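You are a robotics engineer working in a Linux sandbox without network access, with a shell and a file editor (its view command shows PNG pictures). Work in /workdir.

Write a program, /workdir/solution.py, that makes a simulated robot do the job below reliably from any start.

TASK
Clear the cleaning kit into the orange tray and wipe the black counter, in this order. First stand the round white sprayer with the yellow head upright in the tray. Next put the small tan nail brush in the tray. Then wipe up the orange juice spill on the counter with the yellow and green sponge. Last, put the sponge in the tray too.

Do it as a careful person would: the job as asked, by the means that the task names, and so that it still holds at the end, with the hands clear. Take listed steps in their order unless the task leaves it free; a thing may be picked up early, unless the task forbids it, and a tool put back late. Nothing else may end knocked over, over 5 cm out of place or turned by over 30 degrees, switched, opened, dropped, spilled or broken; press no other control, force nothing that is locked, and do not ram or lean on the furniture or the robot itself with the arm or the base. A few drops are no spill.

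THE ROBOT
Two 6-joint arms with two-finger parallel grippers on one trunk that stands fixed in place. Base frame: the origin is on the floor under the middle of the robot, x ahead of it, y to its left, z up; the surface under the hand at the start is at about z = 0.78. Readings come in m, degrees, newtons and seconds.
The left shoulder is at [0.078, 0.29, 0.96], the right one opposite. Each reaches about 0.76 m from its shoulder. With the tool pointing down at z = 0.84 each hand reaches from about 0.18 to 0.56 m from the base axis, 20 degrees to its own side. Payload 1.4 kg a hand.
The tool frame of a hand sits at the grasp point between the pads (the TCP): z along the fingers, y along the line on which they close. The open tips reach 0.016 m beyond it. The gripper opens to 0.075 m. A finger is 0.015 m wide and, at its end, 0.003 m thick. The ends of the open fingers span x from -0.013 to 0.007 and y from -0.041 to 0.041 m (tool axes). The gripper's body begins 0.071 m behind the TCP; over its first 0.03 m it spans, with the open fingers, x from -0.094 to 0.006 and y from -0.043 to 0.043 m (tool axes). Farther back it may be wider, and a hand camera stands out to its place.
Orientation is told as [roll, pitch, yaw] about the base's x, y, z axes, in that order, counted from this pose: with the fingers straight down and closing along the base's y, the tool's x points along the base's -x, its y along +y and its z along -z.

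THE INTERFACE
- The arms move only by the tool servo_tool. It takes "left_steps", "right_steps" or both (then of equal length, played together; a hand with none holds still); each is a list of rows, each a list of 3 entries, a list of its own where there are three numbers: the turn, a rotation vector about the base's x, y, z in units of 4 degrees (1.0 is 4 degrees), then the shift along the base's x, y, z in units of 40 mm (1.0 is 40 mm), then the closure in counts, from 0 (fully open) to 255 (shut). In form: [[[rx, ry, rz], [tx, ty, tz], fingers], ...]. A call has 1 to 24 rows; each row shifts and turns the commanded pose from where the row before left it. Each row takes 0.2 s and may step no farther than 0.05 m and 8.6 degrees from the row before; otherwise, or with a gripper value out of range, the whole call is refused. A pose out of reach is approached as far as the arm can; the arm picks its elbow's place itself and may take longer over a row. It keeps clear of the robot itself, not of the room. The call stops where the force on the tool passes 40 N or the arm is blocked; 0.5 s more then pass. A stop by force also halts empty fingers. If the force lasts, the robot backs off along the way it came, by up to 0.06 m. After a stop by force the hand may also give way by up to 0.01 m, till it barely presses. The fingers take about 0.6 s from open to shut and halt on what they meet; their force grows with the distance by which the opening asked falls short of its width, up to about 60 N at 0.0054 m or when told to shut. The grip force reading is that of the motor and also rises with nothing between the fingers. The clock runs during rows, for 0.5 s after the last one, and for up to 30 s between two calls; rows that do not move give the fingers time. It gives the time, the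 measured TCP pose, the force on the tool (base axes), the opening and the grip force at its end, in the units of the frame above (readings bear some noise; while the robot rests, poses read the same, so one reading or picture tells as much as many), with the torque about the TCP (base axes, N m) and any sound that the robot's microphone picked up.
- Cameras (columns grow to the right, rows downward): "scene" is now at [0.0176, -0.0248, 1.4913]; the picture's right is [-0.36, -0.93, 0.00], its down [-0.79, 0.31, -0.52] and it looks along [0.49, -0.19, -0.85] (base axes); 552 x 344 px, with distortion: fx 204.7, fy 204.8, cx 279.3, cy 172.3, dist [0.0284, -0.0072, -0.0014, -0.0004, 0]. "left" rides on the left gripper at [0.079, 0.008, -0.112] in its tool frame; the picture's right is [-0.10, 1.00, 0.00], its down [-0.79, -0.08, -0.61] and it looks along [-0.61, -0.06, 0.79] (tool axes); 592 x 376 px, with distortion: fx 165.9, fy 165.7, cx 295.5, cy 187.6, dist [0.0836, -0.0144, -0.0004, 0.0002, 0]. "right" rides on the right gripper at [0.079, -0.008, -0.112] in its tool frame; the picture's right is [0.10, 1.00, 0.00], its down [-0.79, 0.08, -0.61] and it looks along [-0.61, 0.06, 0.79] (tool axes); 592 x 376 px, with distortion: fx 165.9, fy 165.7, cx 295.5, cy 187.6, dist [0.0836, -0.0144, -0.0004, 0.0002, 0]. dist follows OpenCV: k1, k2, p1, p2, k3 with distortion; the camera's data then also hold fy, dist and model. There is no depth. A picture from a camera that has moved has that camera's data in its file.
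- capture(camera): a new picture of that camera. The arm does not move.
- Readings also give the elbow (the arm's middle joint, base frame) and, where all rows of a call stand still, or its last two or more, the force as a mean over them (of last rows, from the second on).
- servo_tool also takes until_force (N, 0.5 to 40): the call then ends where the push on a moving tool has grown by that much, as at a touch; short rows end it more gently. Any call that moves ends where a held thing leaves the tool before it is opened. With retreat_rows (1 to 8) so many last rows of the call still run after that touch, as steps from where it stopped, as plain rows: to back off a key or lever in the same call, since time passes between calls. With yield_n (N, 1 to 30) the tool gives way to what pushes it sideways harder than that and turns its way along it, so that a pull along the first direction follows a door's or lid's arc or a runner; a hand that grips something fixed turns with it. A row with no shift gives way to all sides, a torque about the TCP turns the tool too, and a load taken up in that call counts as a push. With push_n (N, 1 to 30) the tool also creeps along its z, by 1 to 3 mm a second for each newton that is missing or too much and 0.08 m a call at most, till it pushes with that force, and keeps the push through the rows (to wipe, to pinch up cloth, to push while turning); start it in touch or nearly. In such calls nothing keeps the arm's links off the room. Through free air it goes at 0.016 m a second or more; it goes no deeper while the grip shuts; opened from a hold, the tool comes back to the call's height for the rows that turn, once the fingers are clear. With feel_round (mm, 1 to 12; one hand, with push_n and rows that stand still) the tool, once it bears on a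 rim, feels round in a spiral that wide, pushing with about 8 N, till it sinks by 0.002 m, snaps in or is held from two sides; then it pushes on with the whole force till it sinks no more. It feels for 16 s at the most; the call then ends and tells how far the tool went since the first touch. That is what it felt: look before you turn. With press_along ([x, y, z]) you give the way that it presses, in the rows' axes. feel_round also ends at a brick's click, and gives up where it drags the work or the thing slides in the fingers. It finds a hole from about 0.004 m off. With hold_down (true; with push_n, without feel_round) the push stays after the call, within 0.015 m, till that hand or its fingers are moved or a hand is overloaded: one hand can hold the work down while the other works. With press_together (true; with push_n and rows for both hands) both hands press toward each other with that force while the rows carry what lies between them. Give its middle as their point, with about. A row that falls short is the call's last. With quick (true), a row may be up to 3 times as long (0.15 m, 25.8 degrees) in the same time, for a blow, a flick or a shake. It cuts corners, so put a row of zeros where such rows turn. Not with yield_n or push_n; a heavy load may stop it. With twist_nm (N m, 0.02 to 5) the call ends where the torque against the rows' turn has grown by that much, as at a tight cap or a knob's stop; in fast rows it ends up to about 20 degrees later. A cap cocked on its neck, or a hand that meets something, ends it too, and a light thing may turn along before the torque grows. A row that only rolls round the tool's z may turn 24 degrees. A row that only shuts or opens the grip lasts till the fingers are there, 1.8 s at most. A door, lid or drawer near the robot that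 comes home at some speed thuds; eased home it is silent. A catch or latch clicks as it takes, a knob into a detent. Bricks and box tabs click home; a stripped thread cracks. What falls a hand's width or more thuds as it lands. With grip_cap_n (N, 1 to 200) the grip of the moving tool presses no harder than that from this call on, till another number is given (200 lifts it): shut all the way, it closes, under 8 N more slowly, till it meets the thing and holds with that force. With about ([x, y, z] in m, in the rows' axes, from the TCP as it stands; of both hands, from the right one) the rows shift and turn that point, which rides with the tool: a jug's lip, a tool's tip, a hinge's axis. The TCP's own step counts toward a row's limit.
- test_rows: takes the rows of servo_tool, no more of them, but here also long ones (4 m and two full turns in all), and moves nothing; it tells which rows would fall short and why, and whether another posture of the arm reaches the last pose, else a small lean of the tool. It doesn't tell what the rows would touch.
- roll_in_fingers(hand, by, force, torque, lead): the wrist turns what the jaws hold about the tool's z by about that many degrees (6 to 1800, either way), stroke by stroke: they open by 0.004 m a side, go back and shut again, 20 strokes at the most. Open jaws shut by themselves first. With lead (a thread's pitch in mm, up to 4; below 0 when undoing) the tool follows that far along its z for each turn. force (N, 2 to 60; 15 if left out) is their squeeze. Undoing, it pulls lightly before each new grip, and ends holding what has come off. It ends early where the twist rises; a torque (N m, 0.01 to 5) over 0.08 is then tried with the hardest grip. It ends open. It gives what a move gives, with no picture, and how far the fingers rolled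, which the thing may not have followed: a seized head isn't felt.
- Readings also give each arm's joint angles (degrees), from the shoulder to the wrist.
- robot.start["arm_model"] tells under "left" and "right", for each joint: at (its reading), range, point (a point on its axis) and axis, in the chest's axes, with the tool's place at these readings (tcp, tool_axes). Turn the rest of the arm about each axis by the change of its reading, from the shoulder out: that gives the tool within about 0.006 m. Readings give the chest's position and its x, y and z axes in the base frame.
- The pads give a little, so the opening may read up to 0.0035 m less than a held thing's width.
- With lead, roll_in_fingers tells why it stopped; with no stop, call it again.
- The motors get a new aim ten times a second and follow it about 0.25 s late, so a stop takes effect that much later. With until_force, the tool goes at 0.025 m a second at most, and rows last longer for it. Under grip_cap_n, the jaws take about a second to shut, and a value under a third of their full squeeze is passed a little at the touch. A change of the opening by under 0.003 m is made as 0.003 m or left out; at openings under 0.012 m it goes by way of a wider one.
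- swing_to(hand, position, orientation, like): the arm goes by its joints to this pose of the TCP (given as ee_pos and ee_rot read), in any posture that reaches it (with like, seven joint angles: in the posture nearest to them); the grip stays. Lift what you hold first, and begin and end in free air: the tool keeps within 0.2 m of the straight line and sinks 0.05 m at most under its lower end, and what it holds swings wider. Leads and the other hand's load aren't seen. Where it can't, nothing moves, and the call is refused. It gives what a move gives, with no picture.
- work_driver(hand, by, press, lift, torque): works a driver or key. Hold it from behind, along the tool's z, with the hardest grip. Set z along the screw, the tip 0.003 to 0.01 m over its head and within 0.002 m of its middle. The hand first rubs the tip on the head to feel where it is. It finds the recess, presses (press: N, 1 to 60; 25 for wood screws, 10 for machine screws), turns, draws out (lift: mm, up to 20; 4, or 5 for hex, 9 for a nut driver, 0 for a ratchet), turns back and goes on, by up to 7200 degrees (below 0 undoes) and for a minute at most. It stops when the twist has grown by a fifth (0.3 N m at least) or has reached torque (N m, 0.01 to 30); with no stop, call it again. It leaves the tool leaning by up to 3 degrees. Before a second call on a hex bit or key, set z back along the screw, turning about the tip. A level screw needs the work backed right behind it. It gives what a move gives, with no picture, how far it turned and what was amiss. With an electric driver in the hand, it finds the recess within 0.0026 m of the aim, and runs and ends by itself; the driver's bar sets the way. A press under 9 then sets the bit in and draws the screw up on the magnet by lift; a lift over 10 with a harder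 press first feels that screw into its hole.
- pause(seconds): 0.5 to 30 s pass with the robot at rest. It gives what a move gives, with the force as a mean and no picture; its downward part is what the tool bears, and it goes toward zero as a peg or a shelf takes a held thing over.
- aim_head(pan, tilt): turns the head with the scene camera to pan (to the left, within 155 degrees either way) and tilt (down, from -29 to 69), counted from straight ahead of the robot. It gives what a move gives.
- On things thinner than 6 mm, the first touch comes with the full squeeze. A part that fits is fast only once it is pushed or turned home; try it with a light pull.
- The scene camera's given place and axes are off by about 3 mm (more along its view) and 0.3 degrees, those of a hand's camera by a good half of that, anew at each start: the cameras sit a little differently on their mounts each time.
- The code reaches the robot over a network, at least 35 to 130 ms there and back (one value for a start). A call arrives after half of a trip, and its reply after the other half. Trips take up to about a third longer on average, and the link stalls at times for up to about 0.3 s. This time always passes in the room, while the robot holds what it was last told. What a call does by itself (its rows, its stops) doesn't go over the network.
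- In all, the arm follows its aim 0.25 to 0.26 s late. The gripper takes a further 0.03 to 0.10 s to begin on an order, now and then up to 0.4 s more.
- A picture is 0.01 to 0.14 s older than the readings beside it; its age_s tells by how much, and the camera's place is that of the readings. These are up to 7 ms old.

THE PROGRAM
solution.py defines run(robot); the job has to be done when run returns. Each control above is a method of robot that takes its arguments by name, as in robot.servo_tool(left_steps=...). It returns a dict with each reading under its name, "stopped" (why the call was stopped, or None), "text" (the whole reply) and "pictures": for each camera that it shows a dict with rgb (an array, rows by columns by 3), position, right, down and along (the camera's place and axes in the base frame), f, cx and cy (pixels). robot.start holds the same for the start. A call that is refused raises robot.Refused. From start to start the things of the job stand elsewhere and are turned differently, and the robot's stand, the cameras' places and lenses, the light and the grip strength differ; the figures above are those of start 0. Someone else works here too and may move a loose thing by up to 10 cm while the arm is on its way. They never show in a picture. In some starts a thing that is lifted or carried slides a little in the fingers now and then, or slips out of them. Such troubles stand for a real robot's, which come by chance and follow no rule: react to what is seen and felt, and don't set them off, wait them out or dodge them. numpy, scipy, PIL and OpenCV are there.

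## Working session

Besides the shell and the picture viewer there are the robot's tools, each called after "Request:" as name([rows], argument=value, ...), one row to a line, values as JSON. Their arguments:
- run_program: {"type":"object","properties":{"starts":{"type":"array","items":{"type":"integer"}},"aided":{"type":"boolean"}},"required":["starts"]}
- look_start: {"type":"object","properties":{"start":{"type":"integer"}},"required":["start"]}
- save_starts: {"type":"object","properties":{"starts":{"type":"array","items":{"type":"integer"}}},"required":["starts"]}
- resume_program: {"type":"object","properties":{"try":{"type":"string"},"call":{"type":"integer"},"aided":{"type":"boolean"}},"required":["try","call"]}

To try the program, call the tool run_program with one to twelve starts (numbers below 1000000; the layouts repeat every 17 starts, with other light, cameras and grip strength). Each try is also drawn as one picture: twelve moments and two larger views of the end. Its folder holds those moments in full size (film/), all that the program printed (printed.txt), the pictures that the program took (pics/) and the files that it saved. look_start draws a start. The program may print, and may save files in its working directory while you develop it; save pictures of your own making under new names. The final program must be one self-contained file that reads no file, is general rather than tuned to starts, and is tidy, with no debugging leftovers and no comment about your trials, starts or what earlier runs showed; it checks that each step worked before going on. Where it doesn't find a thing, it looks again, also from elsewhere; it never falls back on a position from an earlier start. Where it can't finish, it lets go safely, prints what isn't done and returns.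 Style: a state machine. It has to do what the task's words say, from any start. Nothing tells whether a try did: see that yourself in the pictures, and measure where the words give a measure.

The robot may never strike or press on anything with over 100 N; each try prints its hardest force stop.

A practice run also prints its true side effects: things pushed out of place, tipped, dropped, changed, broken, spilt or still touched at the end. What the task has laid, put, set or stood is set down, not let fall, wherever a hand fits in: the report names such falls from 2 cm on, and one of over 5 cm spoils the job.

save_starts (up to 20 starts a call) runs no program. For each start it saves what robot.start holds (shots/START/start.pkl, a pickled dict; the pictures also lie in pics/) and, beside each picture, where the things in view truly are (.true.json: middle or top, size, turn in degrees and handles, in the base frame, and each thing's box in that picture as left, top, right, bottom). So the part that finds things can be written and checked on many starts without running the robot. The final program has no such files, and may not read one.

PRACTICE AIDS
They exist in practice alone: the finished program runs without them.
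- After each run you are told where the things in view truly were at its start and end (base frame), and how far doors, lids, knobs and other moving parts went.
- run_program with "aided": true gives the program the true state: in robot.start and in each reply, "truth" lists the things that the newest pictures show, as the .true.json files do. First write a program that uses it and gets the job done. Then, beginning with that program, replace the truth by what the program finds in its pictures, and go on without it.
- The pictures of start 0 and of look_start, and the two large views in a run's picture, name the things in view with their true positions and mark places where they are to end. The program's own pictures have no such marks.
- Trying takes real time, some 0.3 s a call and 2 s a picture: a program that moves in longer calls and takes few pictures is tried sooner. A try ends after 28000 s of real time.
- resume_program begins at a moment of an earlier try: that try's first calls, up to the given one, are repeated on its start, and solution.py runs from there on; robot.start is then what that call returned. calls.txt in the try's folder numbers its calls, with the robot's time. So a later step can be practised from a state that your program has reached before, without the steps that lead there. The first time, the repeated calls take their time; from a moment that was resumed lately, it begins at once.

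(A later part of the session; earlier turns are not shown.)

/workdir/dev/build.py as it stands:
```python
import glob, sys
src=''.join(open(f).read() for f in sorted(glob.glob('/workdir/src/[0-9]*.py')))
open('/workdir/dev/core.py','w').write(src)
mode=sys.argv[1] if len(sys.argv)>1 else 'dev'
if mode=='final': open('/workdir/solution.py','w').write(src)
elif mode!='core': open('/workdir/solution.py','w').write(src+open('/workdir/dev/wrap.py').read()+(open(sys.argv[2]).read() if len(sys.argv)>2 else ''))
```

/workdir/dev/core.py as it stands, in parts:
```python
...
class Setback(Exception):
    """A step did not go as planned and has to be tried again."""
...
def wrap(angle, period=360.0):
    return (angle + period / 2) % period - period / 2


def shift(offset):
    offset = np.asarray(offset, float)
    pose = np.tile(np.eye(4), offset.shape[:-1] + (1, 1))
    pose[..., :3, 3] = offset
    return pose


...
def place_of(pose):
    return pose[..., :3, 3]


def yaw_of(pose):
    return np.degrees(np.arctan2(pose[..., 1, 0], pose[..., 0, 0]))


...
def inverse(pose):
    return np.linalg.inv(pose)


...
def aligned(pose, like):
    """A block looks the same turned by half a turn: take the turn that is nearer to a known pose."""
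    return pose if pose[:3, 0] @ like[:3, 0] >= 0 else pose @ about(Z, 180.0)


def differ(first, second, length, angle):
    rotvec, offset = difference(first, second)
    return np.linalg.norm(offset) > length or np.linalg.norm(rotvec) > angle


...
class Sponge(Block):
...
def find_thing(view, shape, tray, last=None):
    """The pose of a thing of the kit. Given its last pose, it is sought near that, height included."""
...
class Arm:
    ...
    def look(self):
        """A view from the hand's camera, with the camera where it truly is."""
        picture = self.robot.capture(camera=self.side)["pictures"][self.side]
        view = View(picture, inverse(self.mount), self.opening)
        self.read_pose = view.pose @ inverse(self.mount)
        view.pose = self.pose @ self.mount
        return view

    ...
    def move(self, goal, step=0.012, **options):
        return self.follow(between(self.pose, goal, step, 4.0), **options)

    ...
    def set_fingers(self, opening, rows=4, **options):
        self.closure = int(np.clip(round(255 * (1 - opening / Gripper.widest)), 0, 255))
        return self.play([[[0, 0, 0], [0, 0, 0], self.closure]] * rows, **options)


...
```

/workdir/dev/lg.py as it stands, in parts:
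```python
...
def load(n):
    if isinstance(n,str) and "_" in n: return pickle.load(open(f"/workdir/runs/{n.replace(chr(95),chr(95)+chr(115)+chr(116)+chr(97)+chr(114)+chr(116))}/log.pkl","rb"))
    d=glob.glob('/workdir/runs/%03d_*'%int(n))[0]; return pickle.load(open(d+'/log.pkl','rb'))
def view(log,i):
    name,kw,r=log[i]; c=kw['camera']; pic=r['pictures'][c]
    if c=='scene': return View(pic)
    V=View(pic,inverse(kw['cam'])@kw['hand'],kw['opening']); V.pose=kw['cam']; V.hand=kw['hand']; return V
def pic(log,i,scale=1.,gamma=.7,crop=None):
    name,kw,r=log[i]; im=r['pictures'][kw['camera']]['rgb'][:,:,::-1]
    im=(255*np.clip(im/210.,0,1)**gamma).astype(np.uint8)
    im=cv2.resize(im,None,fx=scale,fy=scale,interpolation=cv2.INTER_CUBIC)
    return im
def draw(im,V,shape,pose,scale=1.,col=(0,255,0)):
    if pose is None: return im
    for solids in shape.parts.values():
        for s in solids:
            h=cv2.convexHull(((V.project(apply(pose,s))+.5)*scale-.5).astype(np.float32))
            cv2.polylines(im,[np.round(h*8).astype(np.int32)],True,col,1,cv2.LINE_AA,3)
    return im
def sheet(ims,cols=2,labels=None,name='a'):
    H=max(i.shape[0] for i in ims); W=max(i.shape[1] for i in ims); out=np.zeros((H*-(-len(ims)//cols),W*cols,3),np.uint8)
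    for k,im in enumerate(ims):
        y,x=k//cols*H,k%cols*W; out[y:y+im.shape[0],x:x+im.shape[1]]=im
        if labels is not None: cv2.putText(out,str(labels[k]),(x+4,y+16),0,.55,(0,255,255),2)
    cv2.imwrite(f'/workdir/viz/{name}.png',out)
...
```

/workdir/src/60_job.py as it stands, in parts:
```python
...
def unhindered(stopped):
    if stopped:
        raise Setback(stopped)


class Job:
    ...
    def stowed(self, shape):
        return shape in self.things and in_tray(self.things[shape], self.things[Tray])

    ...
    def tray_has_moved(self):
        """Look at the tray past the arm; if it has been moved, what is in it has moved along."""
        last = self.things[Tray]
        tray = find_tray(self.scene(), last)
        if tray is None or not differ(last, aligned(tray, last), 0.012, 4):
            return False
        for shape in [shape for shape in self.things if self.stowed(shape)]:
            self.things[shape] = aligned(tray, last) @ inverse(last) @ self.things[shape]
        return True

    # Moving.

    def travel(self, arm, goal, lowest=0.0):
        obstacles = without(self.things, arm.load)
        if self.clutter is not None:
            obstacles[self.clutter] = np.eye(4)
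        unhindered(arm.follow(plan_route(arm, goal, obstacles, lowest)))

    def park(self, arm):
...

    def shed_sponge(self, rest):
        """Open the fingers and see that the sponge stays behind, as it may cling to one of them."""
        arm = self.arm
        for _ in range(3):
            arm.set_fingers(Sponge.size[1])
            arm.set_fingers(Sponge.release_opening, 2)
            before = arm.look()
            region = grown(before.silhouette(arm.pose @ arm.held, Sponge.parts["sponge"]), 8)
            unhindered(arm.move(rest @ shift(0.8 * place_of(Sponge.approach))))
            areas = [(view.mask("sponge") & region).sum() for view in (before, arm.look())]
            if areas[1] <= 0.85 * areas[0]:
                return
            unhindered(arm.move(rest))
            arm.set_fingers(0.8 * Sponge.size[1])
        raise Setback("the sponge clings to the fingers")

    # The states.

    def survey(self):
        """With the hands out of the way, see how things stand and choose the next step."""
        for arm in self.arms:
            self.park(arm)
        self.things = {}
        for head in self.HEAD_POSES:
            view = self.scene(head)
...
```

View /workdir/viz/a.png

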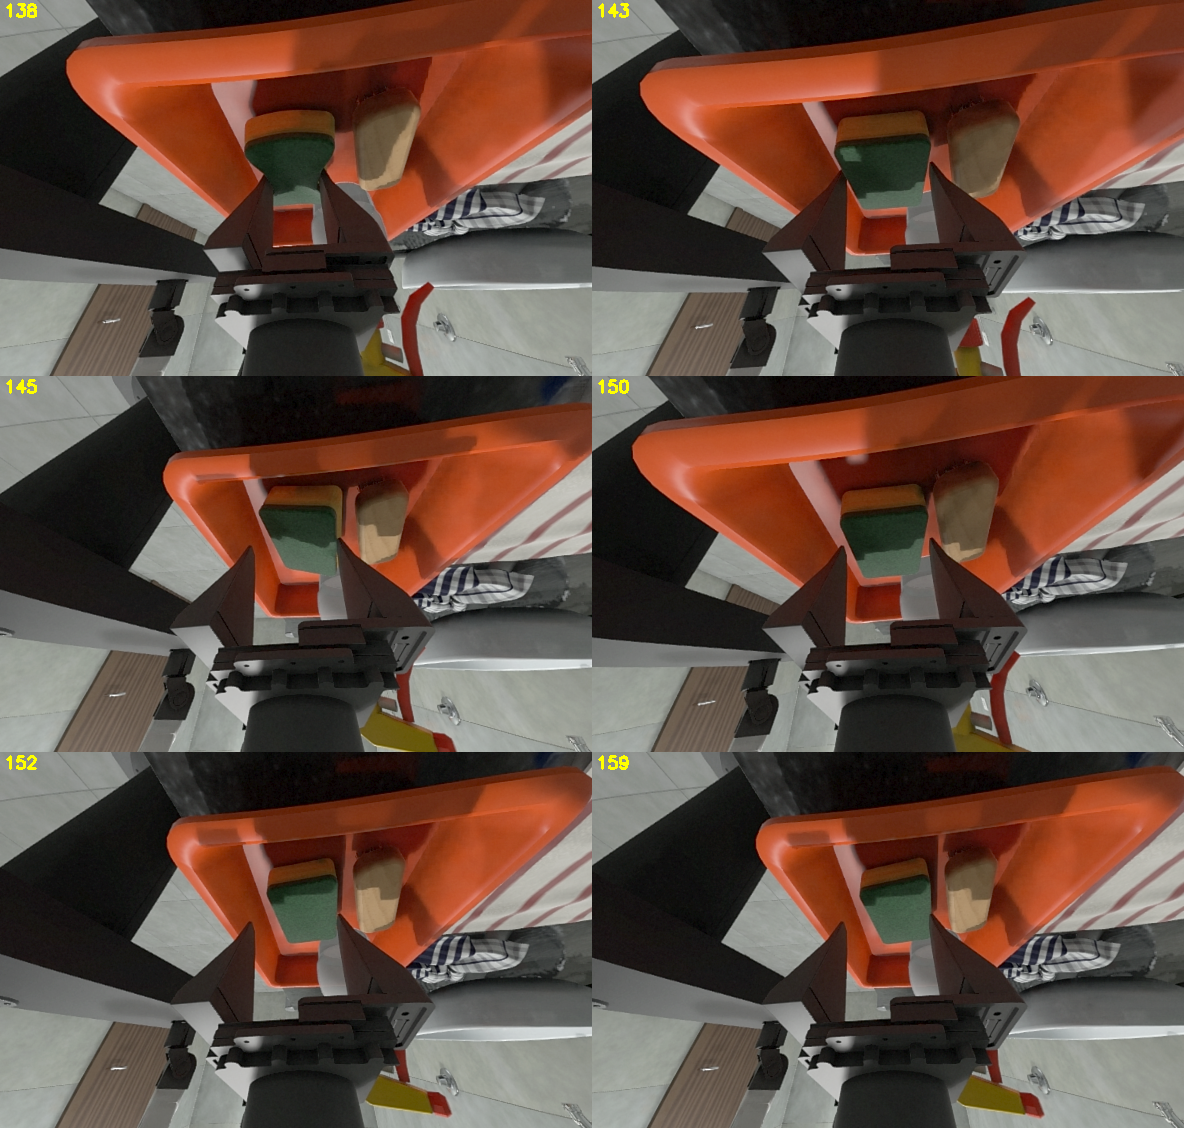

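```bash
cd /workdir; ls runs; cat > dev/t29.py <<'E'
import sys; sys.path.insert(0,'/workdir/dev')
from lg import *
ims=[];lab=[]
for r in sys.argv[1:]:
    log=load(r); snap=None; 
    for i,(n,kw,rep) in enumerate(log):
        for s in kw.get('states',[]): snap=s
        if n=='capture' and kw['camera']=='left' and snap and snap[0] in('stow','set_aside') and snap[1]['shape']=='Sponge' and kw['load'] is None and log[i-1][0]=='servo_tool' and np.abs(log[i-1][1]['left_steps'][0][1]).max()>0:
            nxt=[s for e in log[i:] for s in e[1].get('states',[])]
            T=nxt[0][1]['things']; V=view(log,i)
            p=find_thing(V,Sponge,T['Tray'],T['Sponge'])
            print(r,i,snap[0],None if p is None else (place_of(p-T['Sponge']).round(3),round(wrap(yaw_of(p)-yaw_of(T['Sponge']),180))), 'lift %.3f'%((V.hand@kw['held'])[2,3]-T['Sponge'][2,3]))
            ims.append(draw(pic(log,i),V,Sponge,p)[40:260,150:450]); lab.append(f'{r} {i}')
sheet(ims,5,lab)
E
python3 dev/t29.py 013_0 013_1 013_2 013_3 013_4 013_5
```

```text
002_start8
003_start9
005_start7
006_start7
007_start7
008_start7
009_start0
009_start1
009_start7
010_start0
011_start0
012_start0
013_start0
013_start1
013_start2
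013_start3
013_start4
013_start5
013_0 99 set_aside (array([ 0.   , -0.001, -0.002]), 1) lift 0.035
013_0 141 stow (array([ 0.003, -0.   ,  0.   ]), 1) lift 0.031
013_1 106 stow None lift 0.034
013_1 113 stow (array([ 0.01 , -0.014, -0.002]), -7) lift 0.045
013_2 103 set_aside (array([0.002, 0.   , 0.   ]), -9) lift 0.039
013_2 145 set_aside (array([0.003, 0.001, 0.001]), 0) lift 0.041
013_2 169 set_aside (array([0.004, 0.001, 0.001]), -1) lift 0.032
013_2 193 set_aside (array([0.004, 0.002, 0.001]), 0) lift 0.036
013_2 221 set_aside (array([0.001, 0.001, 0.002]), 0) lift 0.039
013_2 250 set_aside (array([0.003, 0.001, 0.01 ]), -1) lift 0.047
013_2 280 set_aside (array([0.   , 0.002, 0.003]), 0) lift 0.045
013_2 309 set_aside (array([-0.001,  0.001,  0.002]), -1) lift 0.040
013_2 340 set_aside (array([0.002, 0.001, 0.003]), 0) lift 0.042
013_3 111 set_aside (array([ 0.004, -0.001,  0.005]), 0) lift 0.043
013_3 140 set_aside (array([ 0.003, -0.001,  0.005]), 0) lift 0.047
013_3 169 set_aside (array([ 0.002, -0.002,  0.005]), 0) lift 0.042
013_3 200 set_aside (array([ 0.003, -0.002,  0.005]), 0) lift 0.044
013_3 228 set_aside (array([ 0.005, -0.003,  0.005]), 0) lift 0.048
013_3 258 set_aside (array([0.004, 0.   , 0.005]), 0) lift 0.043
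013_3 281 set_aside (array([ 0.013, -0.012,  0.005]), -3) lift 0.046
013_3 310 set_aside (array([-0.004, -0.003,  0.005]), -5) lift 0.035
013_4 97 set_aside (array([ 0.   ,  0.   , -0.001]), 1) lift 0.043
013_4 145 stow None lift 0.034
013_4 152 stow (array([ 0.004, -0.008, -0.   ]), 5) lift 0.042
013_4 159 stow (array([ 0.006, -0.01 , -0.002]), 7) lift 0.041
013_5 159 stow (array([ 0.001, -0.012, -0.002]), 0) lift 0.033
013_5 166 stow (array([-0.011, -0.01 , -0.002]), -15) lift 0.034
```

View /workdir/viz/a.png

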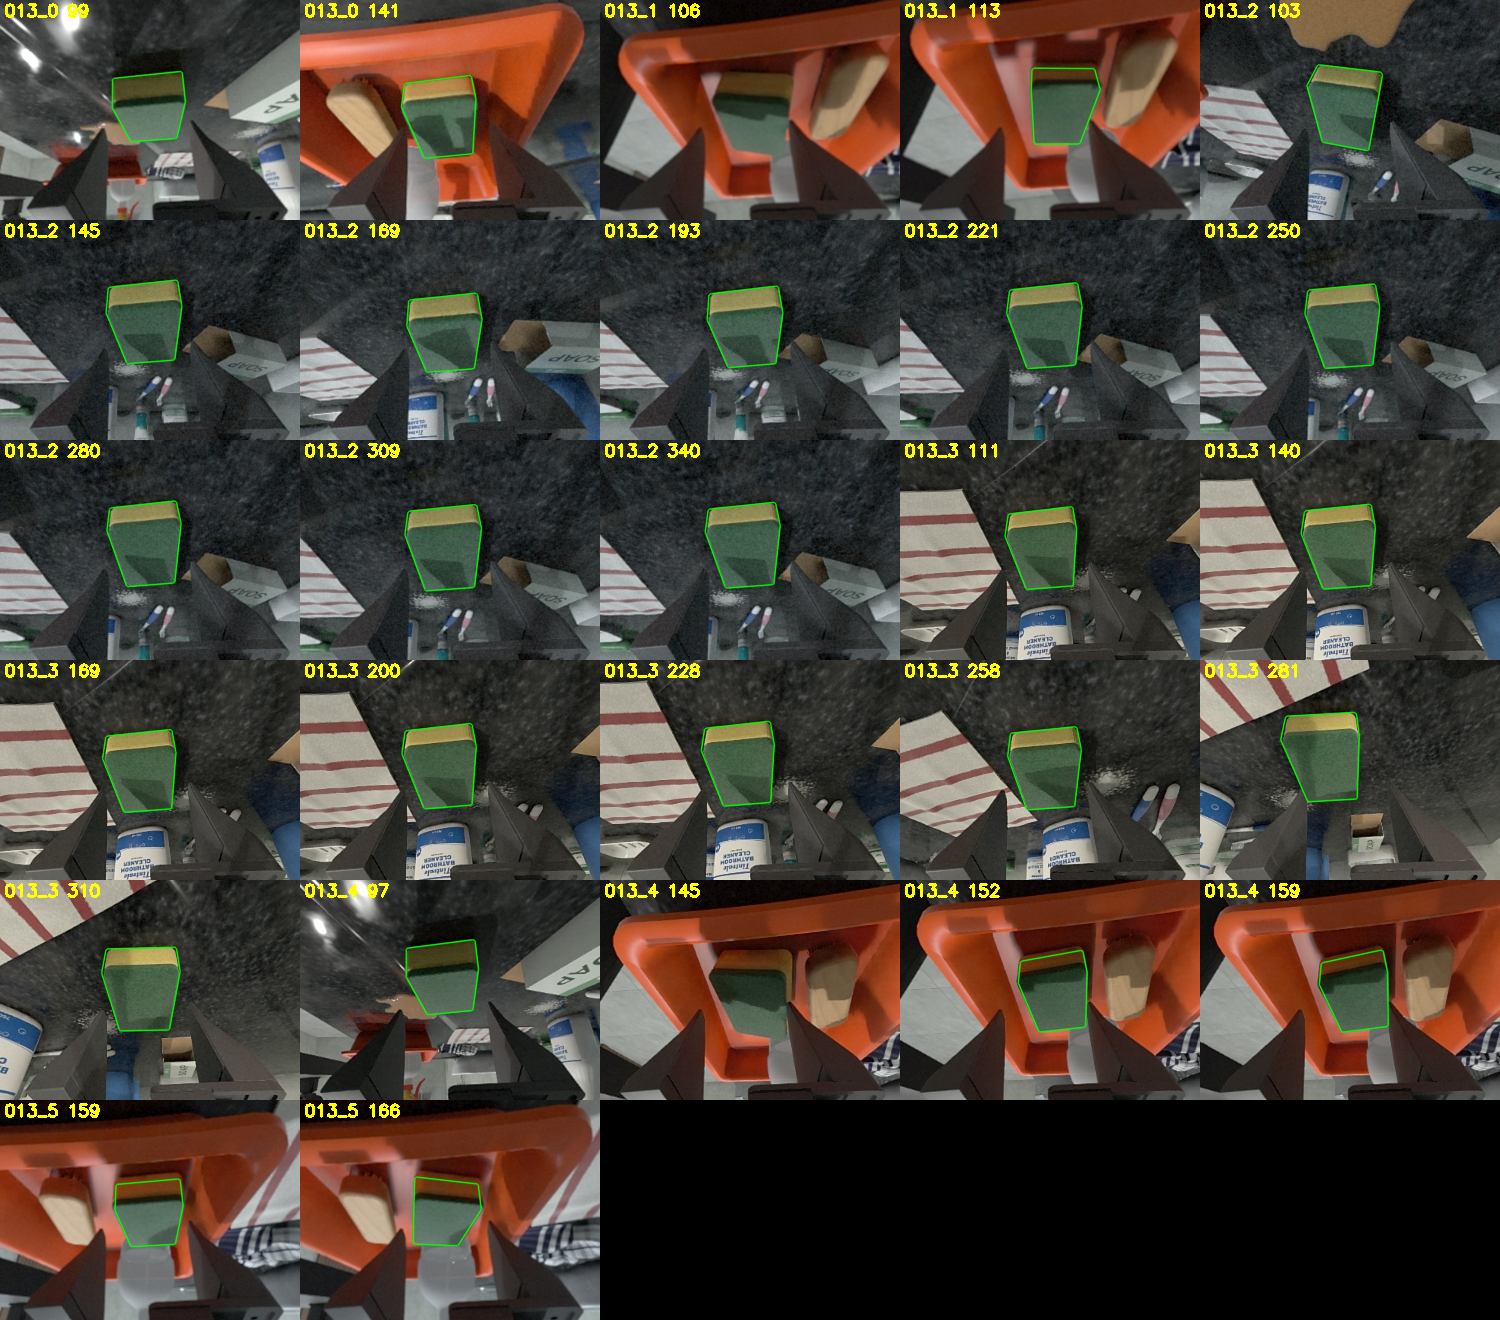

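```bash
cd /workdir; python3 - <<'E'
s=open('src/60_job.py').read()
old=s[s.index('    def shed_sponge'):s.index('    # The states.')]
new='''    def shed_sponge(self, rest):
        """Open the fingers and see that the sponge stays behind, as it may cling to one of them."""
        arm, spot = self.arm, self.things[Sponge]
        for _ in range(3):
            arm.set_fingers(Sponge.size[1])
            arm.set_fingers(Sponge.release_opening, 2)
            unhindered(arm.move(rest @ shift(0.8 * place_of(Sponge.approach))))
            pose = find_thing(arm.look(), Sponge, self.things[Tray], spot)
            if pose is not None and pose[2, 3] < spot[2, 3] + 0.015:
                return
            unhindered(arm.move(rest))
            arm.set_fingers(0.8 * Sponge.size[1])
        raise Setback("the sponge clings to the fingers")

'''
s=s.replace(old,new)
old=s[s.index('        if tray is None or not differ(last, aligned'):s.index('    # Moving.')]
new='''        if tray is None or not differ(last, aligned(tray, last), 0.012, 4):
            return False
        for shape in [Tray] + [shape for shape in (Sprayer, Brush, Sponge) if self.stowed(shape)]:
            self.things[shape] = aligned(tray, last) @ inverse(last) @ self.things[shape]
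        return True

'''
s=s.replace(old,new)
open('src/60_job.py','w').write(s)
E
python3 dev/build.py dev
```

```text
(no output)
```

Request:
run_program(starts=[2,3,6,10,11,12,13,14,15,16])

```text
start 2: the program ran to its end; ended at 167 s after 126 calls; force stops 0; side effects: sponge tipped; sponge was laid on the spill, not wiped over it; picture: runs/014_start2/film.png
truly, at the start (base frame, m): water sprayer middle [0.46, -0.27, 0.851], turned -90.0 degrees; tray top [0.47, -0.03, 0.784], turned -90.0 degrees; nail brush middle [0.385, 0.258, 0.797], turned 98.0 degrees; sponge middle [0.623, 0.195, 0.796]; yellow spray head middle [0.46, -0.254, 0.88], turned -90.0 degrees; red trigger middle [0.46, -0.231, 0.924], turned to -0.0 degrees (shut 0.0, open 20.0); orange tray middle [0.47, -0.03, 0.809], turned -90.0 degrees
truly, at the end (base frame, m): water sprayer middle [0.504, -0.094, 0.855], turned -148.0 degrees; tray top [0.47, -0.03, 0.784], turned -90.0 degrees; nail brush middle [0.424, -0.04, 0.801], turned 90.0 degrees; sponge middle [0.572, 0.212, 0.796]
truly, parts that move: red trigger turns from 0 (shut) to 20 (open) degrees: -0 at the start, -0 to -0 on the way, -0 at the end; bathroom cleaner trigger turns from 0 (shut) to 20 (open) degrees: -0 at the start, -0 to -0 on the way, -0 at the end; top counter drawer slides from 0 (shut) to 420 (open) mm: 0 at the start, 0 to 0 on the way, 0 at the end; middle counter drawer slides from 0 (shut) to 420 (open) mm: 0 at the start, 0 to 0 on the way, 0 at the end; left cupboard door turns from 0 (shut) to 100 (open) degrees: 0 at the start, 0 to 0 on the way, 0 at the end
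Setback in grasp: the sponge is not in the hand
Setback in survey: the sponge is out of reach
Setback in survey: the sponge is out of reach
Setback in survey: the sponge is out of reach
Setback in survey: the sponge is out of reach
Setback in grasp: the fingers have missed the sponge
Setback in survey: cannot see what it takes to wipe up the juice
Not done: wipe up the juice; put the sponge in the tray

start 3: the program ran to its end; ended at 176 s after 107 calls; force stops 0; side effects: none; picture: runs/014_start3/film.png
truly, at the start (base frame, m): water sprayer middle [0.36, -0.22, 0.851], turned -90.0 degrees; tray top [0.33, 0.014, 0.784], turned 90.0 degrees; nail brush middle [0.297, 0.327, 0.797], turned -120.0 degrees; sponge middle [0.564, 0.228, 0.796]; red trigger middle [0.36, -0.181, 0.924], turned to -0.0 degrees (shut 0.0, open 20.0); yellow spray head middle [0.36, -0.204, 0.88], turned -90.0 degrees; orange tray middle [0.33, 0.014, 0.809], turned 90.0 degrees; checked cloth middle [0.578, -0.134, 0.792], its own corners [[0.625, -0.073, 0.781], [0.501, -0.045, 0.781], [0.506, -0.231, 0.781], [0.618, -0.193, 0.781]], 52% lying open; red-striped cloth middle [0.615, 0.065, 0.781], its own corners [[0.504, 0.154, 0.782], [0.515, -0.039, 0.782], [0.725, -0.02, 0.781], [0.712, 0.17, 0.782]], 97% lying open; empty soap carton middle [0.556, 0.434, 0.797], turned -104.0 degrees
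truly, at the end (base frame, m): water sprayer middle [0.362, -0.051, 0.855], turned -133.0 degrees; tray top [0.33, 0.014, 0.784], turned 90.0 degrees; nail brush middle [0.374, 0.067, 0.801], turned 91.0 degrees; sponge middle [0.321, 0.052, 0.8]; empty soap carton middle [0.556, 0.434, 0.797], turned -104.0 degrees; laundry capsule middle [0.541, 0.583, 0.794], turned 4.0 degrees; laundry capsule middle [0.539, 0.626, 0.794], turned -2.0 degrees; capsule box middle [0.57, 0.605, 0.8], turned -90.0 degrees; yellow spray head middle [0.373, -0.039, 0.884], turned -133.0 degrees; laundry capsule middle [0.601, 0.584, 0.794], turned -4.0 degrees
truly, parts that move: red trigger turns from 0 (shut) to 20 (open) degrees: -0 at the start, -0 to -0 on the way, -0 at the end; top counter drawer slides from 0 (shut) to 420 (open) mm: 0 at the start, 0 to 0 on the way, 0 at the end; bathroom cleaner trigger turns from 0 (shut) to 20 (open) degrees: -0 at the start, -0 to -0 on the way, -0 at the end; middle counter drawer slides from 0 (shut) to 420 (open) mm: 0 at the start, 0 to 0 on the way, 0 at the end; left cupboard door turns from 0 (shut) to 100 (open) degrees: 0 at the start, 0 to 0 on the way, 0 at the end
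Done: the counter is wiped and the kit is in the tray.

start 6: the program ran to its end; ended at 222 s after 140 calls; force stops 0; side effects: sponge tipped; sponge was laid on the spill, not wiped over it; picture: runs/014_start6/film.png
truly, at the start (base frame, m): water sprayer middle [0.41, -0.22, 0.851], turned -90.0 degrees; tray top [0.384, 0.058, 0.784], turned -83.0 degrees; nail brush middle [0.321, 0.291, 0.797], turned 177.0 degrees; sponge middle [0.574, 0.251, 0.796]; yellow spray head middle [0.41, -0.204, 0.88], turned -90.0 degrees; red trigger middle [0.41, -0.181, 0.924], turned to -0.0 degrees (shut 0.0, open 20.0); orange tray middle [0.384, 0.058, 0.809], turned -83.0 degrees; empty soap carton middle [0.606, 0.434, 0.797], turned -104.0 degrees; top counter drawer middle [0.504, 0.415, 0.63], slid to 0.0 (shut 0.0, open 0.42); red-striped cloth middle [0.665, 0.065, 0.781], its own corners [[0.554, 0.154, 0.782], [0.565, -0.039, 0.782], [0.775, -0.02, 0.781], [0.762, 0.17, 0.782]], 97% lying open; laundry capsule middle [0.591, 0.583, 0.794], turned 4.0 degrees
truly, at the end (base frame, m): water sprayer middle [0.424, -0.003, 0.855], turned -140.0 degrees; tray top [0.384, 0.058, 0.784], turned -83.0 degrees; nail brush middle [0.434, 0.108, 0.801], turned 96.0 degrees; sponge middle [0.571, 0.25, 0.813]; empty soap carton middle [0.606, 0.434, 0.797], turned -104.0 degrees; laundry capsule middle [0.591, 0.583, 0.794], turned 4.0 degrees; laundry capsule middle [0.589, 0.626, 0.794], turned -2.0 degrees
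truly, parts that move: red trigger turns from 0 (shut) to 20 (open) degrees: -0 at the start, -0 to -0 on the way, -0 at the end; top counter drawer slides from 0 (shut) to 420 (open) mm: 0 at the start, 0 to 0 on the way, 0 at the end; bathroom cleaner trigger turns from 0 (shut) to 20 (open) degrees: -0 at the start, -0 to -0 on the way, -0 at the end; middle counter drawer slides from 0 (shut) to 420 (open) mm: 0 at the start, 0 to 0 on the way, 0 at the end; left cupboard door turns from 0 (shut) to 100 (open) degrees: 0 at the start, 0 to 0 on the way, 0 at the end
Setback in grasp: the fingers have missed the sponge
Setback in reach: the sponge is not where it was
Setback in reach: the sponge is not where it was
Setback in reach: the sponge is not where it was
Setback in reach: the sponge is not where it was
Setback in reach: the sponge is not where it was
Setback in reach: the sponge is not where it was
Not done: wipe up the juice; put the sponge in the tray

start 10: the program ran to its end; ended at 184 s after 134 calls; force stops 0; side effects: none; picture: runs/014_start10/film.png
truly, at the start (base frame, m): water sprayer middle [0.46, -0.27, 0.851], turned -90.0 degrees; tray top [0.47, -0.03, 0.784], turned -90.0 degrees; nail brush middle [0.365, 0.174, 0.797], turned 106.0 degrees; sponge middle [0.707, 0.194, 0.796]; yellow spray head middle [0.46, -0.254, 0.88], turned -90.0 degrees; red trigger middle [0.46, -0.231, 0.924], turned to -0.0 degrees (shut 0.0, open 20.0); orange tray middle [0.47, -0.03, 0.809], turned -90.0 degrees
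truly, at the end (base frame, m): water sprayer middle [0.503, -0.098, 0.855], turned -146.0 degrees; tray top [0.47, -0.03, 0.784], turned -90.0 degrees; nail brush middle [0.424, -0.024, 0.801], turned 91.0 degrees; sponge middle [0.496, 0.011, 0.8]
truly, parts that move: red trigger turns from 0 (shut) to 20 (open) degrees: -0 at the start, -0 to -0 on the way, -0 at the end; bathroom cleaner trigger turns from 0 (shut) to 20 (open) degrees: -0 at the start, -0 to -0 on the way, -0 at the end; top counter drawer slides from 0 (shut) to 420 (open) mm: 0 at the start, 0 to 0 on the way, 0 at the end; left cupboard door turns from 0 (shut) to 100 (open) degrees: 0 at the start, 0 to 0 on the way, 0 at the end
Done: the counter is wiped and the kit is in the tray.

start 11: the program ran to its end; ended at 195 s after 126 calls; force stops 0; side effects: none; picture: runs/014_start11/film.png
truly, at the start (base frame, m): water sprayer middle [0.41, -0.27, 0.851], turned -90.0 degrees; tray top [0.42, -0.03, 0.784], turned -90.0 degrees; nail brush middle [0.329, 0.246, 0.797], turned -170.0 degrees; sponge middle [0.564, 0.175, 0.796]; yellow spray head middle [0.41, -0.254, 0.88], turned -90.0 degrees; red trigger middle [0.41, -0.231, 0.924], turned to -0.0 degrees (shut 0.0, open 20.0); orange tray middle [0.42, -0.03, 0.809], turned -90.0 degrees
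truly, at the end (base frame, m): water sprayer middle [0.453, -0.095, 0.855], turned -147.0 degrees; tray top [0.42, -0.03, 0.784], turned -90.0 degrees; nail brush middle [0.47, 0.024, 0.801], turned 91.0 degrees; sponge middle [0.407, 0.021, 0.8]; laundry capsule middle [0.591, 0.533, 0.794], turned 4.0 degrees; yellow spray head middle [0.466, -0.086, 0.884], turned -147.0 degrees; laundry capsule middle [0.589, 0.576, 0.794], turned -2.0 degrees; empty soap carton middle [0.606, 0.384, 0.797], turned -104.0 degrees
truly, parts that move: red trigger turns from 0 (shut) to 20 (open) degrees: -0 at the start, -0 to -0 on the way, -0 at the end; bathroom cleaner trigger turns from 0 (shut) to 20 (open) degrees: -0 at the start, -0 to -0 on the way, -0 at the end; top counter drawer slides from 0 (shut) to 420 (open) mm: 0 at the start, 0 to 0 on the way, 0 at the end; middle counter drawer slides from 0 (shut) to 420 (open) mm: 0 at the start, 0 to 0 on the way, 0 at the end; left cupboard door turns from 0 (shut) to 100 (open) degrees: 0 at the start, 0 to 0 on the way, 0 at the end
Setback in stow: the sponge clings to the fingers
Done: the counter is wiped and the kit is in the tray.

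start 12: the program ran to its end; ended at 174 s after 115 calls; force stops 0; side effects: none; picture: runs/014_start12/film.png
truly, at the start (base frame, m): water sprayer middle [0.41, -0.27, 0.851], turned -90.0 degrees; tray top [0.42, -0.03, 0.784], turned -90.0 degrees; nail brush middle [0.314, 0.182, 0.797], turned 68.0 degrees; sponge middle [0.585, 0.18, 0.796]; red trigger middle [0.41, -0.231, 0.924], turned to -0.0 degrees (shut 0.0, open 20.0); yellow spray head middle [0.41, -0.254, 0.88], turned -90.0 degrees; orange tray middle [0.42, -0.03, 0.809], turned -90.0 degrees; checked cloth middle [0.628, -0.184, 0.792], its own corners [[0.675, -0.123, 0.781], [0.551, -0.095, 0.781], [0.556, -0.281, 0.781], [0.668, -0.243, 0.781]], 52% lying open; empty soap carton middle [0.606, 0.384, 0.797], turned -104.0 degrees
truly, at the end (base frame, m): water sprayer middle [0.452, -0.096, 0.855], turned -147.0 degrees; tray top [0.42, -0.03, 0.784], turned -90.0 degrees; nail brush middle [0.47, 0.014, 0.801], turned 90.0 degrees; sponge middle [0.412, 0.02, 0.8]; laundry capsule middle [0.591, 0.533, 0.794], turned 4.0 degrees; laundry capsule middle [0.589, 0.576, 0.794], turned -2.0 degrees; empty soap carton middle [0.606, 0.384, 0.797], turned -104.0 degrees; yellow spray head middle [0.465, -0.087, 0.884], turned -147.0 degrees; capsule box middle [0.62, 0.555, 0.8], turned -90.0 degrees
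truly, parts that move: red trigger turns from 0 (shut) to 20 (open) degrees: -0 at the start, -0 to -0 on the way, -0 at the end; bathroom cleaner trigger turns from 0 (shut) to 20 (open) degrees: -0 at the start, -0 to -0 on the way, -0 at the end; top counter drawer slides from 0 (shut) to 420 (open) mm: 0 at the start, 0 to 0 on the way, 0 at the end; left cupboard door turns from 0 (shut) to 100 (open) degrees: 0 at the start, 0 to 0 on the way, 0 at the end
Done: the counter is wiped and the kit is in the tray.

start 13: the program ran to its end; ended at 133 s after 81 calls; force stops 0; side effects: sponge was laid on the spill, not wiped over it; picture: runs/014_start13/film.png
truly, at the start (base frame, m): water sprayer middle [0.46, -0.22, 0.851], turned -90.0 degrees; tray top [0.47, 0.02, 0.784], turned -90.0 degrees; nail brush middle [0.379, 0.229, 0.797], turned 27.0 degrees; sponge middle [0.619, 0.278, 0.796]; yellow spray head middle [0.46, -0.204, 0.88], turned -90.0 degrees; red trigger middle [0.46, -0.181, 0.924], turned to -0.0 degrees (shut 0.0, open 20.0); orange tray middle [0.47, 0.02, 0.809], turned -90.0 degrees; empty soap carton middle [0.656, 0.434, 0.797], turned -104.0 degrees; top counter drawer middle [0.554, 0.415, 0.63], slid to 0.0 (shut 0.0, open 0.42)
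truly, at the end (base frame, m): water sprayer middle [0.46, -0.22, 0.851], turned -90.0 degrees; tray top [0.47, 0.02, 0.784], turned -90.0 degrees; nail brush middle [0.379, 0.229, 0.797], turned 27.0 degrees; sponge middle [0.619, 0.278, 0.796]; yellow spray head middle [0.46, -0.204, 0.88], turned -90.0 degrees; red trigger middle [0.46, -0.181, 0.924], turned to -0.0 degrees (shut 0.0, open 20.0)
truly, parts that move: red trigger turns from 0 (shut) to 20 (open) degrees: -0 at the start, -0 to -0 on the way, -0 at the end; top counter drawer slides from 0 (shut) to 420 (open) mm: 0 at the start, 0 to 0 on the way, 0 at the end
Setback in calibrate: the right hand's camera does not see the tray as it should
Setback in calibrate: the right hand's camera does not see the tray as it should
Setback in calibrate: the right hand's camera does not see the tray as it should
Setback in calibrate: the right hand's camera does not see the tray as it should
Setback in calibrate: the right hand's camera does not see the tray as it should
Setback in calibrate: the right hand's camera does not see the tray as it should
Setback in calibrate: the right hand's camera does not see the tray as it should
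Not done: stand the sprayer in the tray; put the nail brush in the tray; wipe up the juice; put the sponge in the tray

start 14: the program ran to its end; ended at 173 s after 109 calls; force stops 0; side effects: none; picture: runs/014_start14/film.png
truly, at the start (base frame, m): water sprayer middle [0.36, -0.27, 0.851], turned -90.0 degrees; tray top [0.349, -0.038, 0.784], turned -95.0 degrees; nail brush middle [0.265, 0.282, 0.797], turned -112.0 degrees; sponge middle [0.553, 0.2, 0.796]; red trigger middle [0.36, -0.231, 0.924], turned to -0.0 degrees (shut 0.0, open 20.0); yellow spray head middle [0.36, -0.254, 0.88], turned -90.0 degrees; orange tray middle [0.349, -0.038, 0.809], turned -95.0 degrees; checked cloth middle [0.578, -0.184, 0.792], its own corners [[0.625, -0.123, 0.781], [0.501, -0.095, 0.781], [0.506, -0.281, 0.781], [0.618, -0.243, 0.781]], 52% lying open; red-striped cloth middle [0.615, 0.015, 0.781], its own corners [[0.504, 0.104, 0.782], [0.515, -0.089, 0.782], [0.725, -0.07, 0.781], [0.712, 0.12, 0.782]], 97% lying open; empty soap carton middle [0.556, 0.384, 0.797], turned -104.0 degrees; bathroom cleaner trigger middle [0.743, 0.204, 1.005], turned to -0.0 degrees (shut 0.0, open 20.0)
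truly, at the end (base frame, m): water sprayer middle [0.377, -0.106, 0.855], turned -137.0 degrees; tray top [0.349, -0.038, 0.784], turned -95.0 degrees; nail brush middle [0.396, 0.016, 0.801], turned 87.0 degrees; sponge middle [0.32, -0.002, 0.8]; laundry capsule middle [0.541, 0.533, 0.794], turned 4.0 degrees; laundry capsule middle [0.539, 0.576, 0.794], turned -2.0 degrees; yellow spray head middle [0.389, -0.095, 0.884], turned -137.0 degrees; empty soap carton middle [0.556, 0.384, 0.797], turned -104.0 degrees; capsule box middle [0.57, 0.555, 0.8], turned -90.0 degrees; red trigger middle [0.405, -0.08, 0.928], turned to -0.0 degrees (shut 0.0, open 20.0); laundry capsule middle [0.601, 0.534, 0.794], turned -4.0 degrees; laundry capsule middle [0.6, 0.577, 0.794], turned 3.0 degrees
truly, parts that move: red trigger turns from 0 (shut) to 20 (open) degrees: -0 at the start, -0 to -0 on the way, -0 at the end; bathroom cleaner trigger turns from 0 (shut) to 20 (open) degrees: -0 at the start, -0 to -0 on the way, -0 at the end; top counter drawer slides from 0 (shut) to 420 (open) mm: 0 at the start, 0 to 0 on the way, 0 at the end; middle counter drawer slides from 0 (shut) to 420 (open) mm: 0 at the start, 0 to 0 on the way, 0 at the end; left cupboard door turns from 0 (shut) to 100 (open) degrees: 0 at the start, 0 to 0 on the way, 0 at the end
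Done: the counter is wiped and the kit is in the tray.

start 15: the program ran to its end; ended at 173 s after 108 calls; force stops 0; side effects: none; picture: runs/014_start15/film.png
truly, at the start (base frame, m): water sprayer middle [0.41, -0.27, 0.851], turned -90.0 degrees; tray top [0.42, -0.03, 0.784], turned -90.0 degrees; nail brush middle [0.323, 0.173, 0.797], turned -165.0 degrees; sponge middle [0.597, 0.253, 0.796]; yellow spray head middle [0.41, -0.254, 0.88], turned -90.0 degrees; red trigger middle [0.41, -0.231, 0.924], turned to -0.0 degrees (shut 0.0, open 20.0); orange tray middle [0.42, -0.03, 0.809], turned -90.0 degrees; empty soap carton middle [0.606, 0.384, 0.797], turned -104.0 degrees; top counter drawer middle [0.504, 0.365, 0.63], slid to 0.0 (shut 0.0, open 0.42)
truly, at the end (base frame, m): water sprayer middle [0.453, -0.098, 0.855], turned -147.0 degrees; tray top [0.42, -0.03, 0.784], turned -90.0 degrees; nail brush middle [0.374, -0.019, 0.801], turned 92.0 degrees; sponge middle [0.445, 0.016, 0.8]; laundry capsule middle [0.591, 0.533, 0.794], turned 4.0 degrees; laundry capsule middle [0.589, 0.576, 0.794], turned -2.0 degrees; yellow spray head middle [0.467, -0.09, 0.884], turned -147.0 degrees; empty soap carton middle [0.606, 0.384, 0.797], turned -104.0 degrees
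truly, parts that move: red trigger turns from 0 (shut) to 20 (open) degrees: -0 at the start, -0 to -0 on the way, -0 at the end; top counter drawer slides from 0 (shut) to 420 (open) mm: 0 at the start, 0 to 0 on the way, 0 at the end; bathroom cleaner trigger turns from 0 (shut) to 20 (open) degrees: -0 at the start, -0 to -0 on the way, -0 at the end; left cupboard door turns from 0 (shut) to 100 (open) degrees: 0 at the start, 0 to 0 on the way, 0 at the end
Done: the counter is wiped and the kit is in the tray.

start 16: the program ran to its end; ended at 173 s after 119 calls; force stops 0; side effects: none; picture: runs/014_start16/film.png
truly, at the start (base frame, m): water sprayer middle [0.46, -0.27, 0.851], turned -90.0 degrees; tray top [0.47, -0.03, 0.784], turned -90.0 degrees; nail brush middle [0.37, 0.178, 0.797], turned 138.0 degrees; sponge middle [0.642, 0.262, 0.796]; yellow spray head middle [0.46, -0.254, 0.88], turned -90.0 degrees; red trigger middle [0.46, -0.231, 0.924], turned to -0.0 degrees (shut 0.0, open 20.0); orange tray middle [0.47, -0.03, 0.809], turned -90.0 degrees
truly, at the end (base frame, m): water sprayer middle [0.501, -0.095, 0.855], turned -148.0 degrees; tray top [0.47, -0.03, 0.784], turned -90.0 degrees; nail brush middle [0.431, -0.013, 0.801], turned 105.0 degrees; sponge middle [0.498, 0.012, 0.8]; yellow spray head middle [0.515, -0.086, 0.884], turned -148.0 degrees
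truly, parts that move: red trigger turns from 0 (shut) to 20 (open) degrees: -0 at the start, -0 to -0 on the way, -0 at the end; bathroom cleaner trigger turns from 0 (shut) to 20 (open) degrees: -0 at the start, -0 to -0 on the way, -0 at the end; top counter drawer slides from 0 (shut) to 420 (open) mm: 0 at the start, 0 to 0 on the way, 0 at the end; left cupboard door turns from 0 (shut) to 100 (open) degrees: 0 at the start, 0 to 0 on the way, 0 at the end
Done: the counter is wiped and the kit is in the tray.
```

```bash
cd /workdir; for s in 2 6; do echo == $s; awk '/STATE reach Sponge/{f=1} f' runs/014_start$s/trace.txt | sed -E 's/^(STATE [a-z_]+ [A-Za-z]+) .*(.Sponge.: .[^)]*\)).*/\1 \2/' | cut -c1-170 | head -42; done; echo; grep -v "^  #" runs/014_start13/trace.txt | cut -c1-200 | head -12
```

```text
== 2
STATE reach Sponge 'Sponge': '(0.613 0.195 0.780 y69 t0)
  #71 t102.2 servo l x1  [0.2611, 0.4457, 1.0394] [1.8, -9.1, 37.9] [2.6, 1.2, 1.9] 0.075 0.0  
    plan_grips lean 20 roll -14 yaw -175
  #72 t106.6 servo l x18  [0.5891, 0.1776, 0.8757] [-10.6, -19.8, 70.7] [-10.7, 3.5, -1.7] 0.075 0.1  
  #73 capture left
    look_closely (0.613 0.189 0.784 y67 t0)
STATE grasp Sponge 'Sponge': '(0.613 0.189 0.780 y67 t0)
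  #74 t108.0 servo l x3  [0.6058, 0.1794, 0.8497] [-10.8, -20.3, 70.1] [-13.7, 2.8, 0.0] 0.075 0.0  
  #75 t108.9 servo l x1  [0.6054, 0.1796, 0.8449] [-10.5, -20.3, 69.5] [-5.2, 1.6, 0.1] 0.075 0.1  
  #76 t109.7 servo l x1  [0.6055, 0.1813, 0.8451] [-10.5, -20.3, 69.6] [0.0, -0.1, 0.1] 0.075 0.0  
  #77 capture left
    look_closely (0.615 0.190 0.783 y67 t0)
  #78 t111.6 servo l x6  [0.6242, 0.1917, 0.817] [-11.0, -20.6, 70.2] [3.1, -0.9, 2.9] 0.075 0.0  
  #79 t112.4 servo l x1  [0.6255, 0.1901, 0.8124] [-12.2, -20.3, 70.5] [-1.7, -0.8, 1.2] 0.075 0.1  
  #80 t113.2 servo l x1  [0.6212, 0.1902, 0.806] [-10.2, -20.1, 69.7] [8.5, -1.5, 1.3] 0.075 0.1  
  #81 t114.0 servo l x1  [0.6217, 0.1901, 0.8061] [-10.2, -20.0, 69.7] [8.2, -2.4, 0.0] 0.075 0.1  
  #82 t116.0 servo l x6  [0.6223, 0.1905, 0.8115] [-11.0, -20.1, 70.2] [-0.7, 0.1, 0.3] 0.0395 3.2 stopped in row 2 (left hand): the held thing left the tool; the command
  #83 t117.9 servo l x4  [0.617, 0.1921, 0.8231] [-8.9, -19.8, 69.5] [9.0, -2.4, -0.6] 0.042 0.1  
SETBACK the sponge is not in the hand
STATE recover Sponge 'Sponge': '(0.615 0.190 0.780 y67 t0)
  #84 t119.5 servo l x4  [0.6162, 0.1922, 0.8216] [-8.6, -19.8, 69.4] [9.1, -2.4, -1.8] 0.075 0.0  
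  #85 t121.1 servo l x5  [0.578, 0.182, 0.8683] [-4.0, -19.2, 67.7] [7.8, -1.4, 0.3] 0.075 0.0  
STATE survey Sponge {'Tray': '(0.463 -0.029 0.780 y90 t0)', 'Sprayer': '(0.502 -0.093 0.784 y30 t0)', 'Brush': '(0.420 -0.039 0.784 y90 t0)'} juice 451 cpu 6.8
  #86 t125.3 servo l x18  [0.2537, 0.4436, 1.0234] [2.2, -6.5, 38.6] [-1.4, -2.5, -4.9] 0.075 0.0  
  #87 capture scene
    find_tray (0.463 -0.029 0.780 y90 t0)
    plan_grips []
    plan_grips []
SETBACK the sponge is out of reach
STATE recover Sponge 'Sponge': '(0.619 0.186 0.780 y68 t0)
STATE survey Sponge 'Sponge': '(0.619 0.186 0.780 y68 t0)
  #88 capture scene
    find_tray (0.463 -0.028 0.780 y90 t0)
    plan_grips []
    plan_grips []
SETBACK the sponge is out of reach
STATE recover Sponge 'Sponge': '(0.619 0.186 0.780 y68 t0)
STATE survey Sponge 'Sponge': '(0.619 0.186 0.780 y68 t0)
  #89 capture scene
    find_tray (0.463 -0.029 0.780 y90 t0)
    plan_grips []
    plan_grips []
== 6
STATE reach Sponge 'Sponge': '(0.577 0.255 0.780 y104 t0)
  #74 t105.5 servo l x1  [0.2614, 0.4448, 1.0377] [0.6, -10.3, 38.6] [-0.3, 0.4, -2.1] 0.0749 0.0  
    plan_grips lean -30 roll 0 yaw -0
  #75 t110.9 servo l x24  [0.5375, 0.3303, 0.9145] [-6.0, -24.8, -58.7] [-8.6, -1.6, -1.6] 0.0749 0.0  
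  #76 t112.5 servo l x5  [0.5682, 0.2837, 0.8776] [-2.2, -29.6, -75.8] [0.8, 0.9, 0.8] 0.0749 0.0  
  #77 capture left
    look_closely (0.572 0.265 0.780 y105 t0)
STATE grasp Sponge 'Sponge': '(0.572 0.265 0.780 y105 t0)
  #78 t113.7 servo l x3  [0.5721, 0.2769, 0.8435] [-1.8, -30.2, -75.5] [2.0, 0.3, 1.5] 0.0749 0.0  
  #79 t114.5 servo l x1  [0.5687, 0.2753, 0.8372] [-2.8, -30.0, -74.6] [3.2, 0.3, 0.0] 0.0749 0.1  
  #80 t115.2 servo l x1  [0.5663, 0.275, 0.8379] [-3.3, -29.6, -74.4] [-3.9, 0.2, -1.5] 0.0749 0.1  
  #81 t116.0 servo l x1  [0.569, 0.2761, 0.8405] [-2.7, -29.6, -74.7] [-9.8, -0.1, -0.9] 0.0749 0.1  
  #82 capture left
    look_closely (0.572 0.264 0.779 y105 t0)
  #83 t117.8 servo l x6  [0.5777, 0.2571, 0.8245] [-0.7, -30.1, -75.7] [3.2, 0.7, 1.5] 0.0749 0.2  
  #84 t118.8 servo l x2  [0.5711, 0.2574, 0.809] [-2.3, -29.8, -74.9] [-6.8, -0.6, 3.5] 0.0749 0.0  
  #85 t119.5 servo l x1  [0.5711, 0.2555, 0.8037] [-3.2, -29.6, -74.4] [-6.8, -0.5, 0.9] 0.0749 0.1  
  #86 t120.3 servo l x1  [0.5764, 0.2572, 0.8032] [-1.9, -29.2, -75.2] [-8.2, -0.7, 0.7] 0.0749 0.1  
  #87 t122.4 servo l x6  [0.5766, 0.258, 0.8048] [-1.8, -29.2, -75.3] [-5.3, -0.3, -0.1] 0.0409 0.1  
SETBACK the fingers have missed the sponge
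STATE recover Sponge 'Sponge': '(0.572 0.264 0.780 y105 t0)
  #88 t124.4 servo l x4  [0.5764, 0.2584, 0.805] [-1.9, -29.1, -75.3] [-0.3, 0.3, 0.1] 0.0749 0.0  
  #89 t126.2 servo l x6  [0.5665, 0.2903, 0.8532] [-3.2, -28.5, -74.6] [-7.9, -1.9, -2.2] 0.0749 0.0  
STATE survey Sponge 'Sponge': '(0.572 0.264 0.780 y105 t0)
  #90 t131.6 servo l x24  [0.3097, 0.449, 1.0339] [-1.2, -9.9, 21.3] [5.4, 3.2, 4.1] 0.0749 0.1  
  #91 t133.2 servo l x5  [0.2623, 0.4477, 1.042] [1.0, -10.6, 37.3] [3.1, 2.4, 3.4] 0.0749 0.0  
  #92 capture scene
    find_tray (0.387 0.063 0.780 y97 t0)
    plan_grips lean -25 roll -3 yaw -1
STATE reach Sponge 'Sponge': '(0.589 0.261 0.780 y103 t0)
  #93 t134.3 servo l x1  [0.2622, 0.4479, 1.0419] [1.0, -10.5, 37.4] [2.4, 1.2, 1.9] 0.0749 0.0  
    plan_grips lean -25 roll -3 yaw -1
  #94 t138.1 servo l x16  [0.5747, 0.2798, 0.8787] [1.1, -24.3, -77.2] [-6.6, 0.2, -0.4] 0.0749 0.0  
  #95 capture left
SETBACK the sponge is not where it was
STATE recover Sponge 'Sponge': '(0.589 0.261 0.780 y103 t0)
  #96 t139.8 servo l x4  [0.5747, 0.2798, 0.8787] [1.1, -24.3, -77.2] [-6.6, 0.1, -1.3] 0.0749 0.0  
  #97 t141.0 servo l x3  [0.5688, 0.3055, 0.8723] [-2.4, -23.9, -76.1] [3.9, 0.0, 1.0] 0.0749 0.1  
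STATE survey Sponge 'Sponge': '(0.589 0.261 0.780 y103 t0)
  #98 t146.4 servo l x24  [0.3067, 0.4512, 1.0286] [-2.1, -8.9, 22.0] [3.6, 2.3, 2.5] 0.0749 0.1  
  #99 t147.9 servo l x5  [0.258, 0.4462, 1.0309] [-0.4, -9.6, 38.6] [2.3, 1.7, 2.7] 0.0749 0.0  
  #100 capture scene

STATE survey None {} juice None cpu 0.4
    find_tray (0.477 0.025 0.780 y90 t0)
    plan_grips lean 30 roll 0 yaw 180
STATE calibrate Sprayer {'Tray': '(0.477 0.025 0.780 y90 t0)', 'Sprayer': '(0.467 -0.216 0.780 y88 t0)', 'Brush': '(0.387 0.234 0.780 y27 t0)', 'Sponge': '(0.625 0.282 0.780 y2 t0)'} juice None cpu 0.
    find_tray (0.477 0.025 0.780 y90 t0)
    calibrate (np.False_, array([0., 0., 0., 0., 0., 0.]), array([0., 0., 0.]))
SETBACK the right hand's camera does not see the tray as it should
STATE recover Sprayer {'Tray': '(0.477 0.025 0.780 y90 t0)', 'Sprayer': '(0.467 -0.216 0.780 y88 t0)', 'Brush': '(0.387 0.234 0.780 y27 t0)', 'Sponge': '(0.625 0.282 0.780 y2 t0)'} juice None cpu 1.4
STATE survey Sprayer {'Tray': '(0.477 0.025 0.780 y90 t0)', 'Sprayer': '(0.467 -0.216 0.780 y88 t0)', 'Brush': '(0.387 0.234 0.780 y27 t0)', 'Sponge': '(0.625 0.282 0.780 y2 t0)'} juice None cpu 1.4
    find_tray (0.477 0.025 0.780 y90 t0)
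    plan_grips lean 30 roll 0 yaw 180
STATE calibrate Sprayer {'Tray': '(0.477 0.025 0.780 y90 t0)', 'Sprayer': '(0.467 -0.215 0.780 y81 t0)', 'Brush': '(0.386 0.234 0.780 y27 t0)', 'Sponge': '(0.625 0.282 0.780 y2 t0)'} juice None cpu 2.
```

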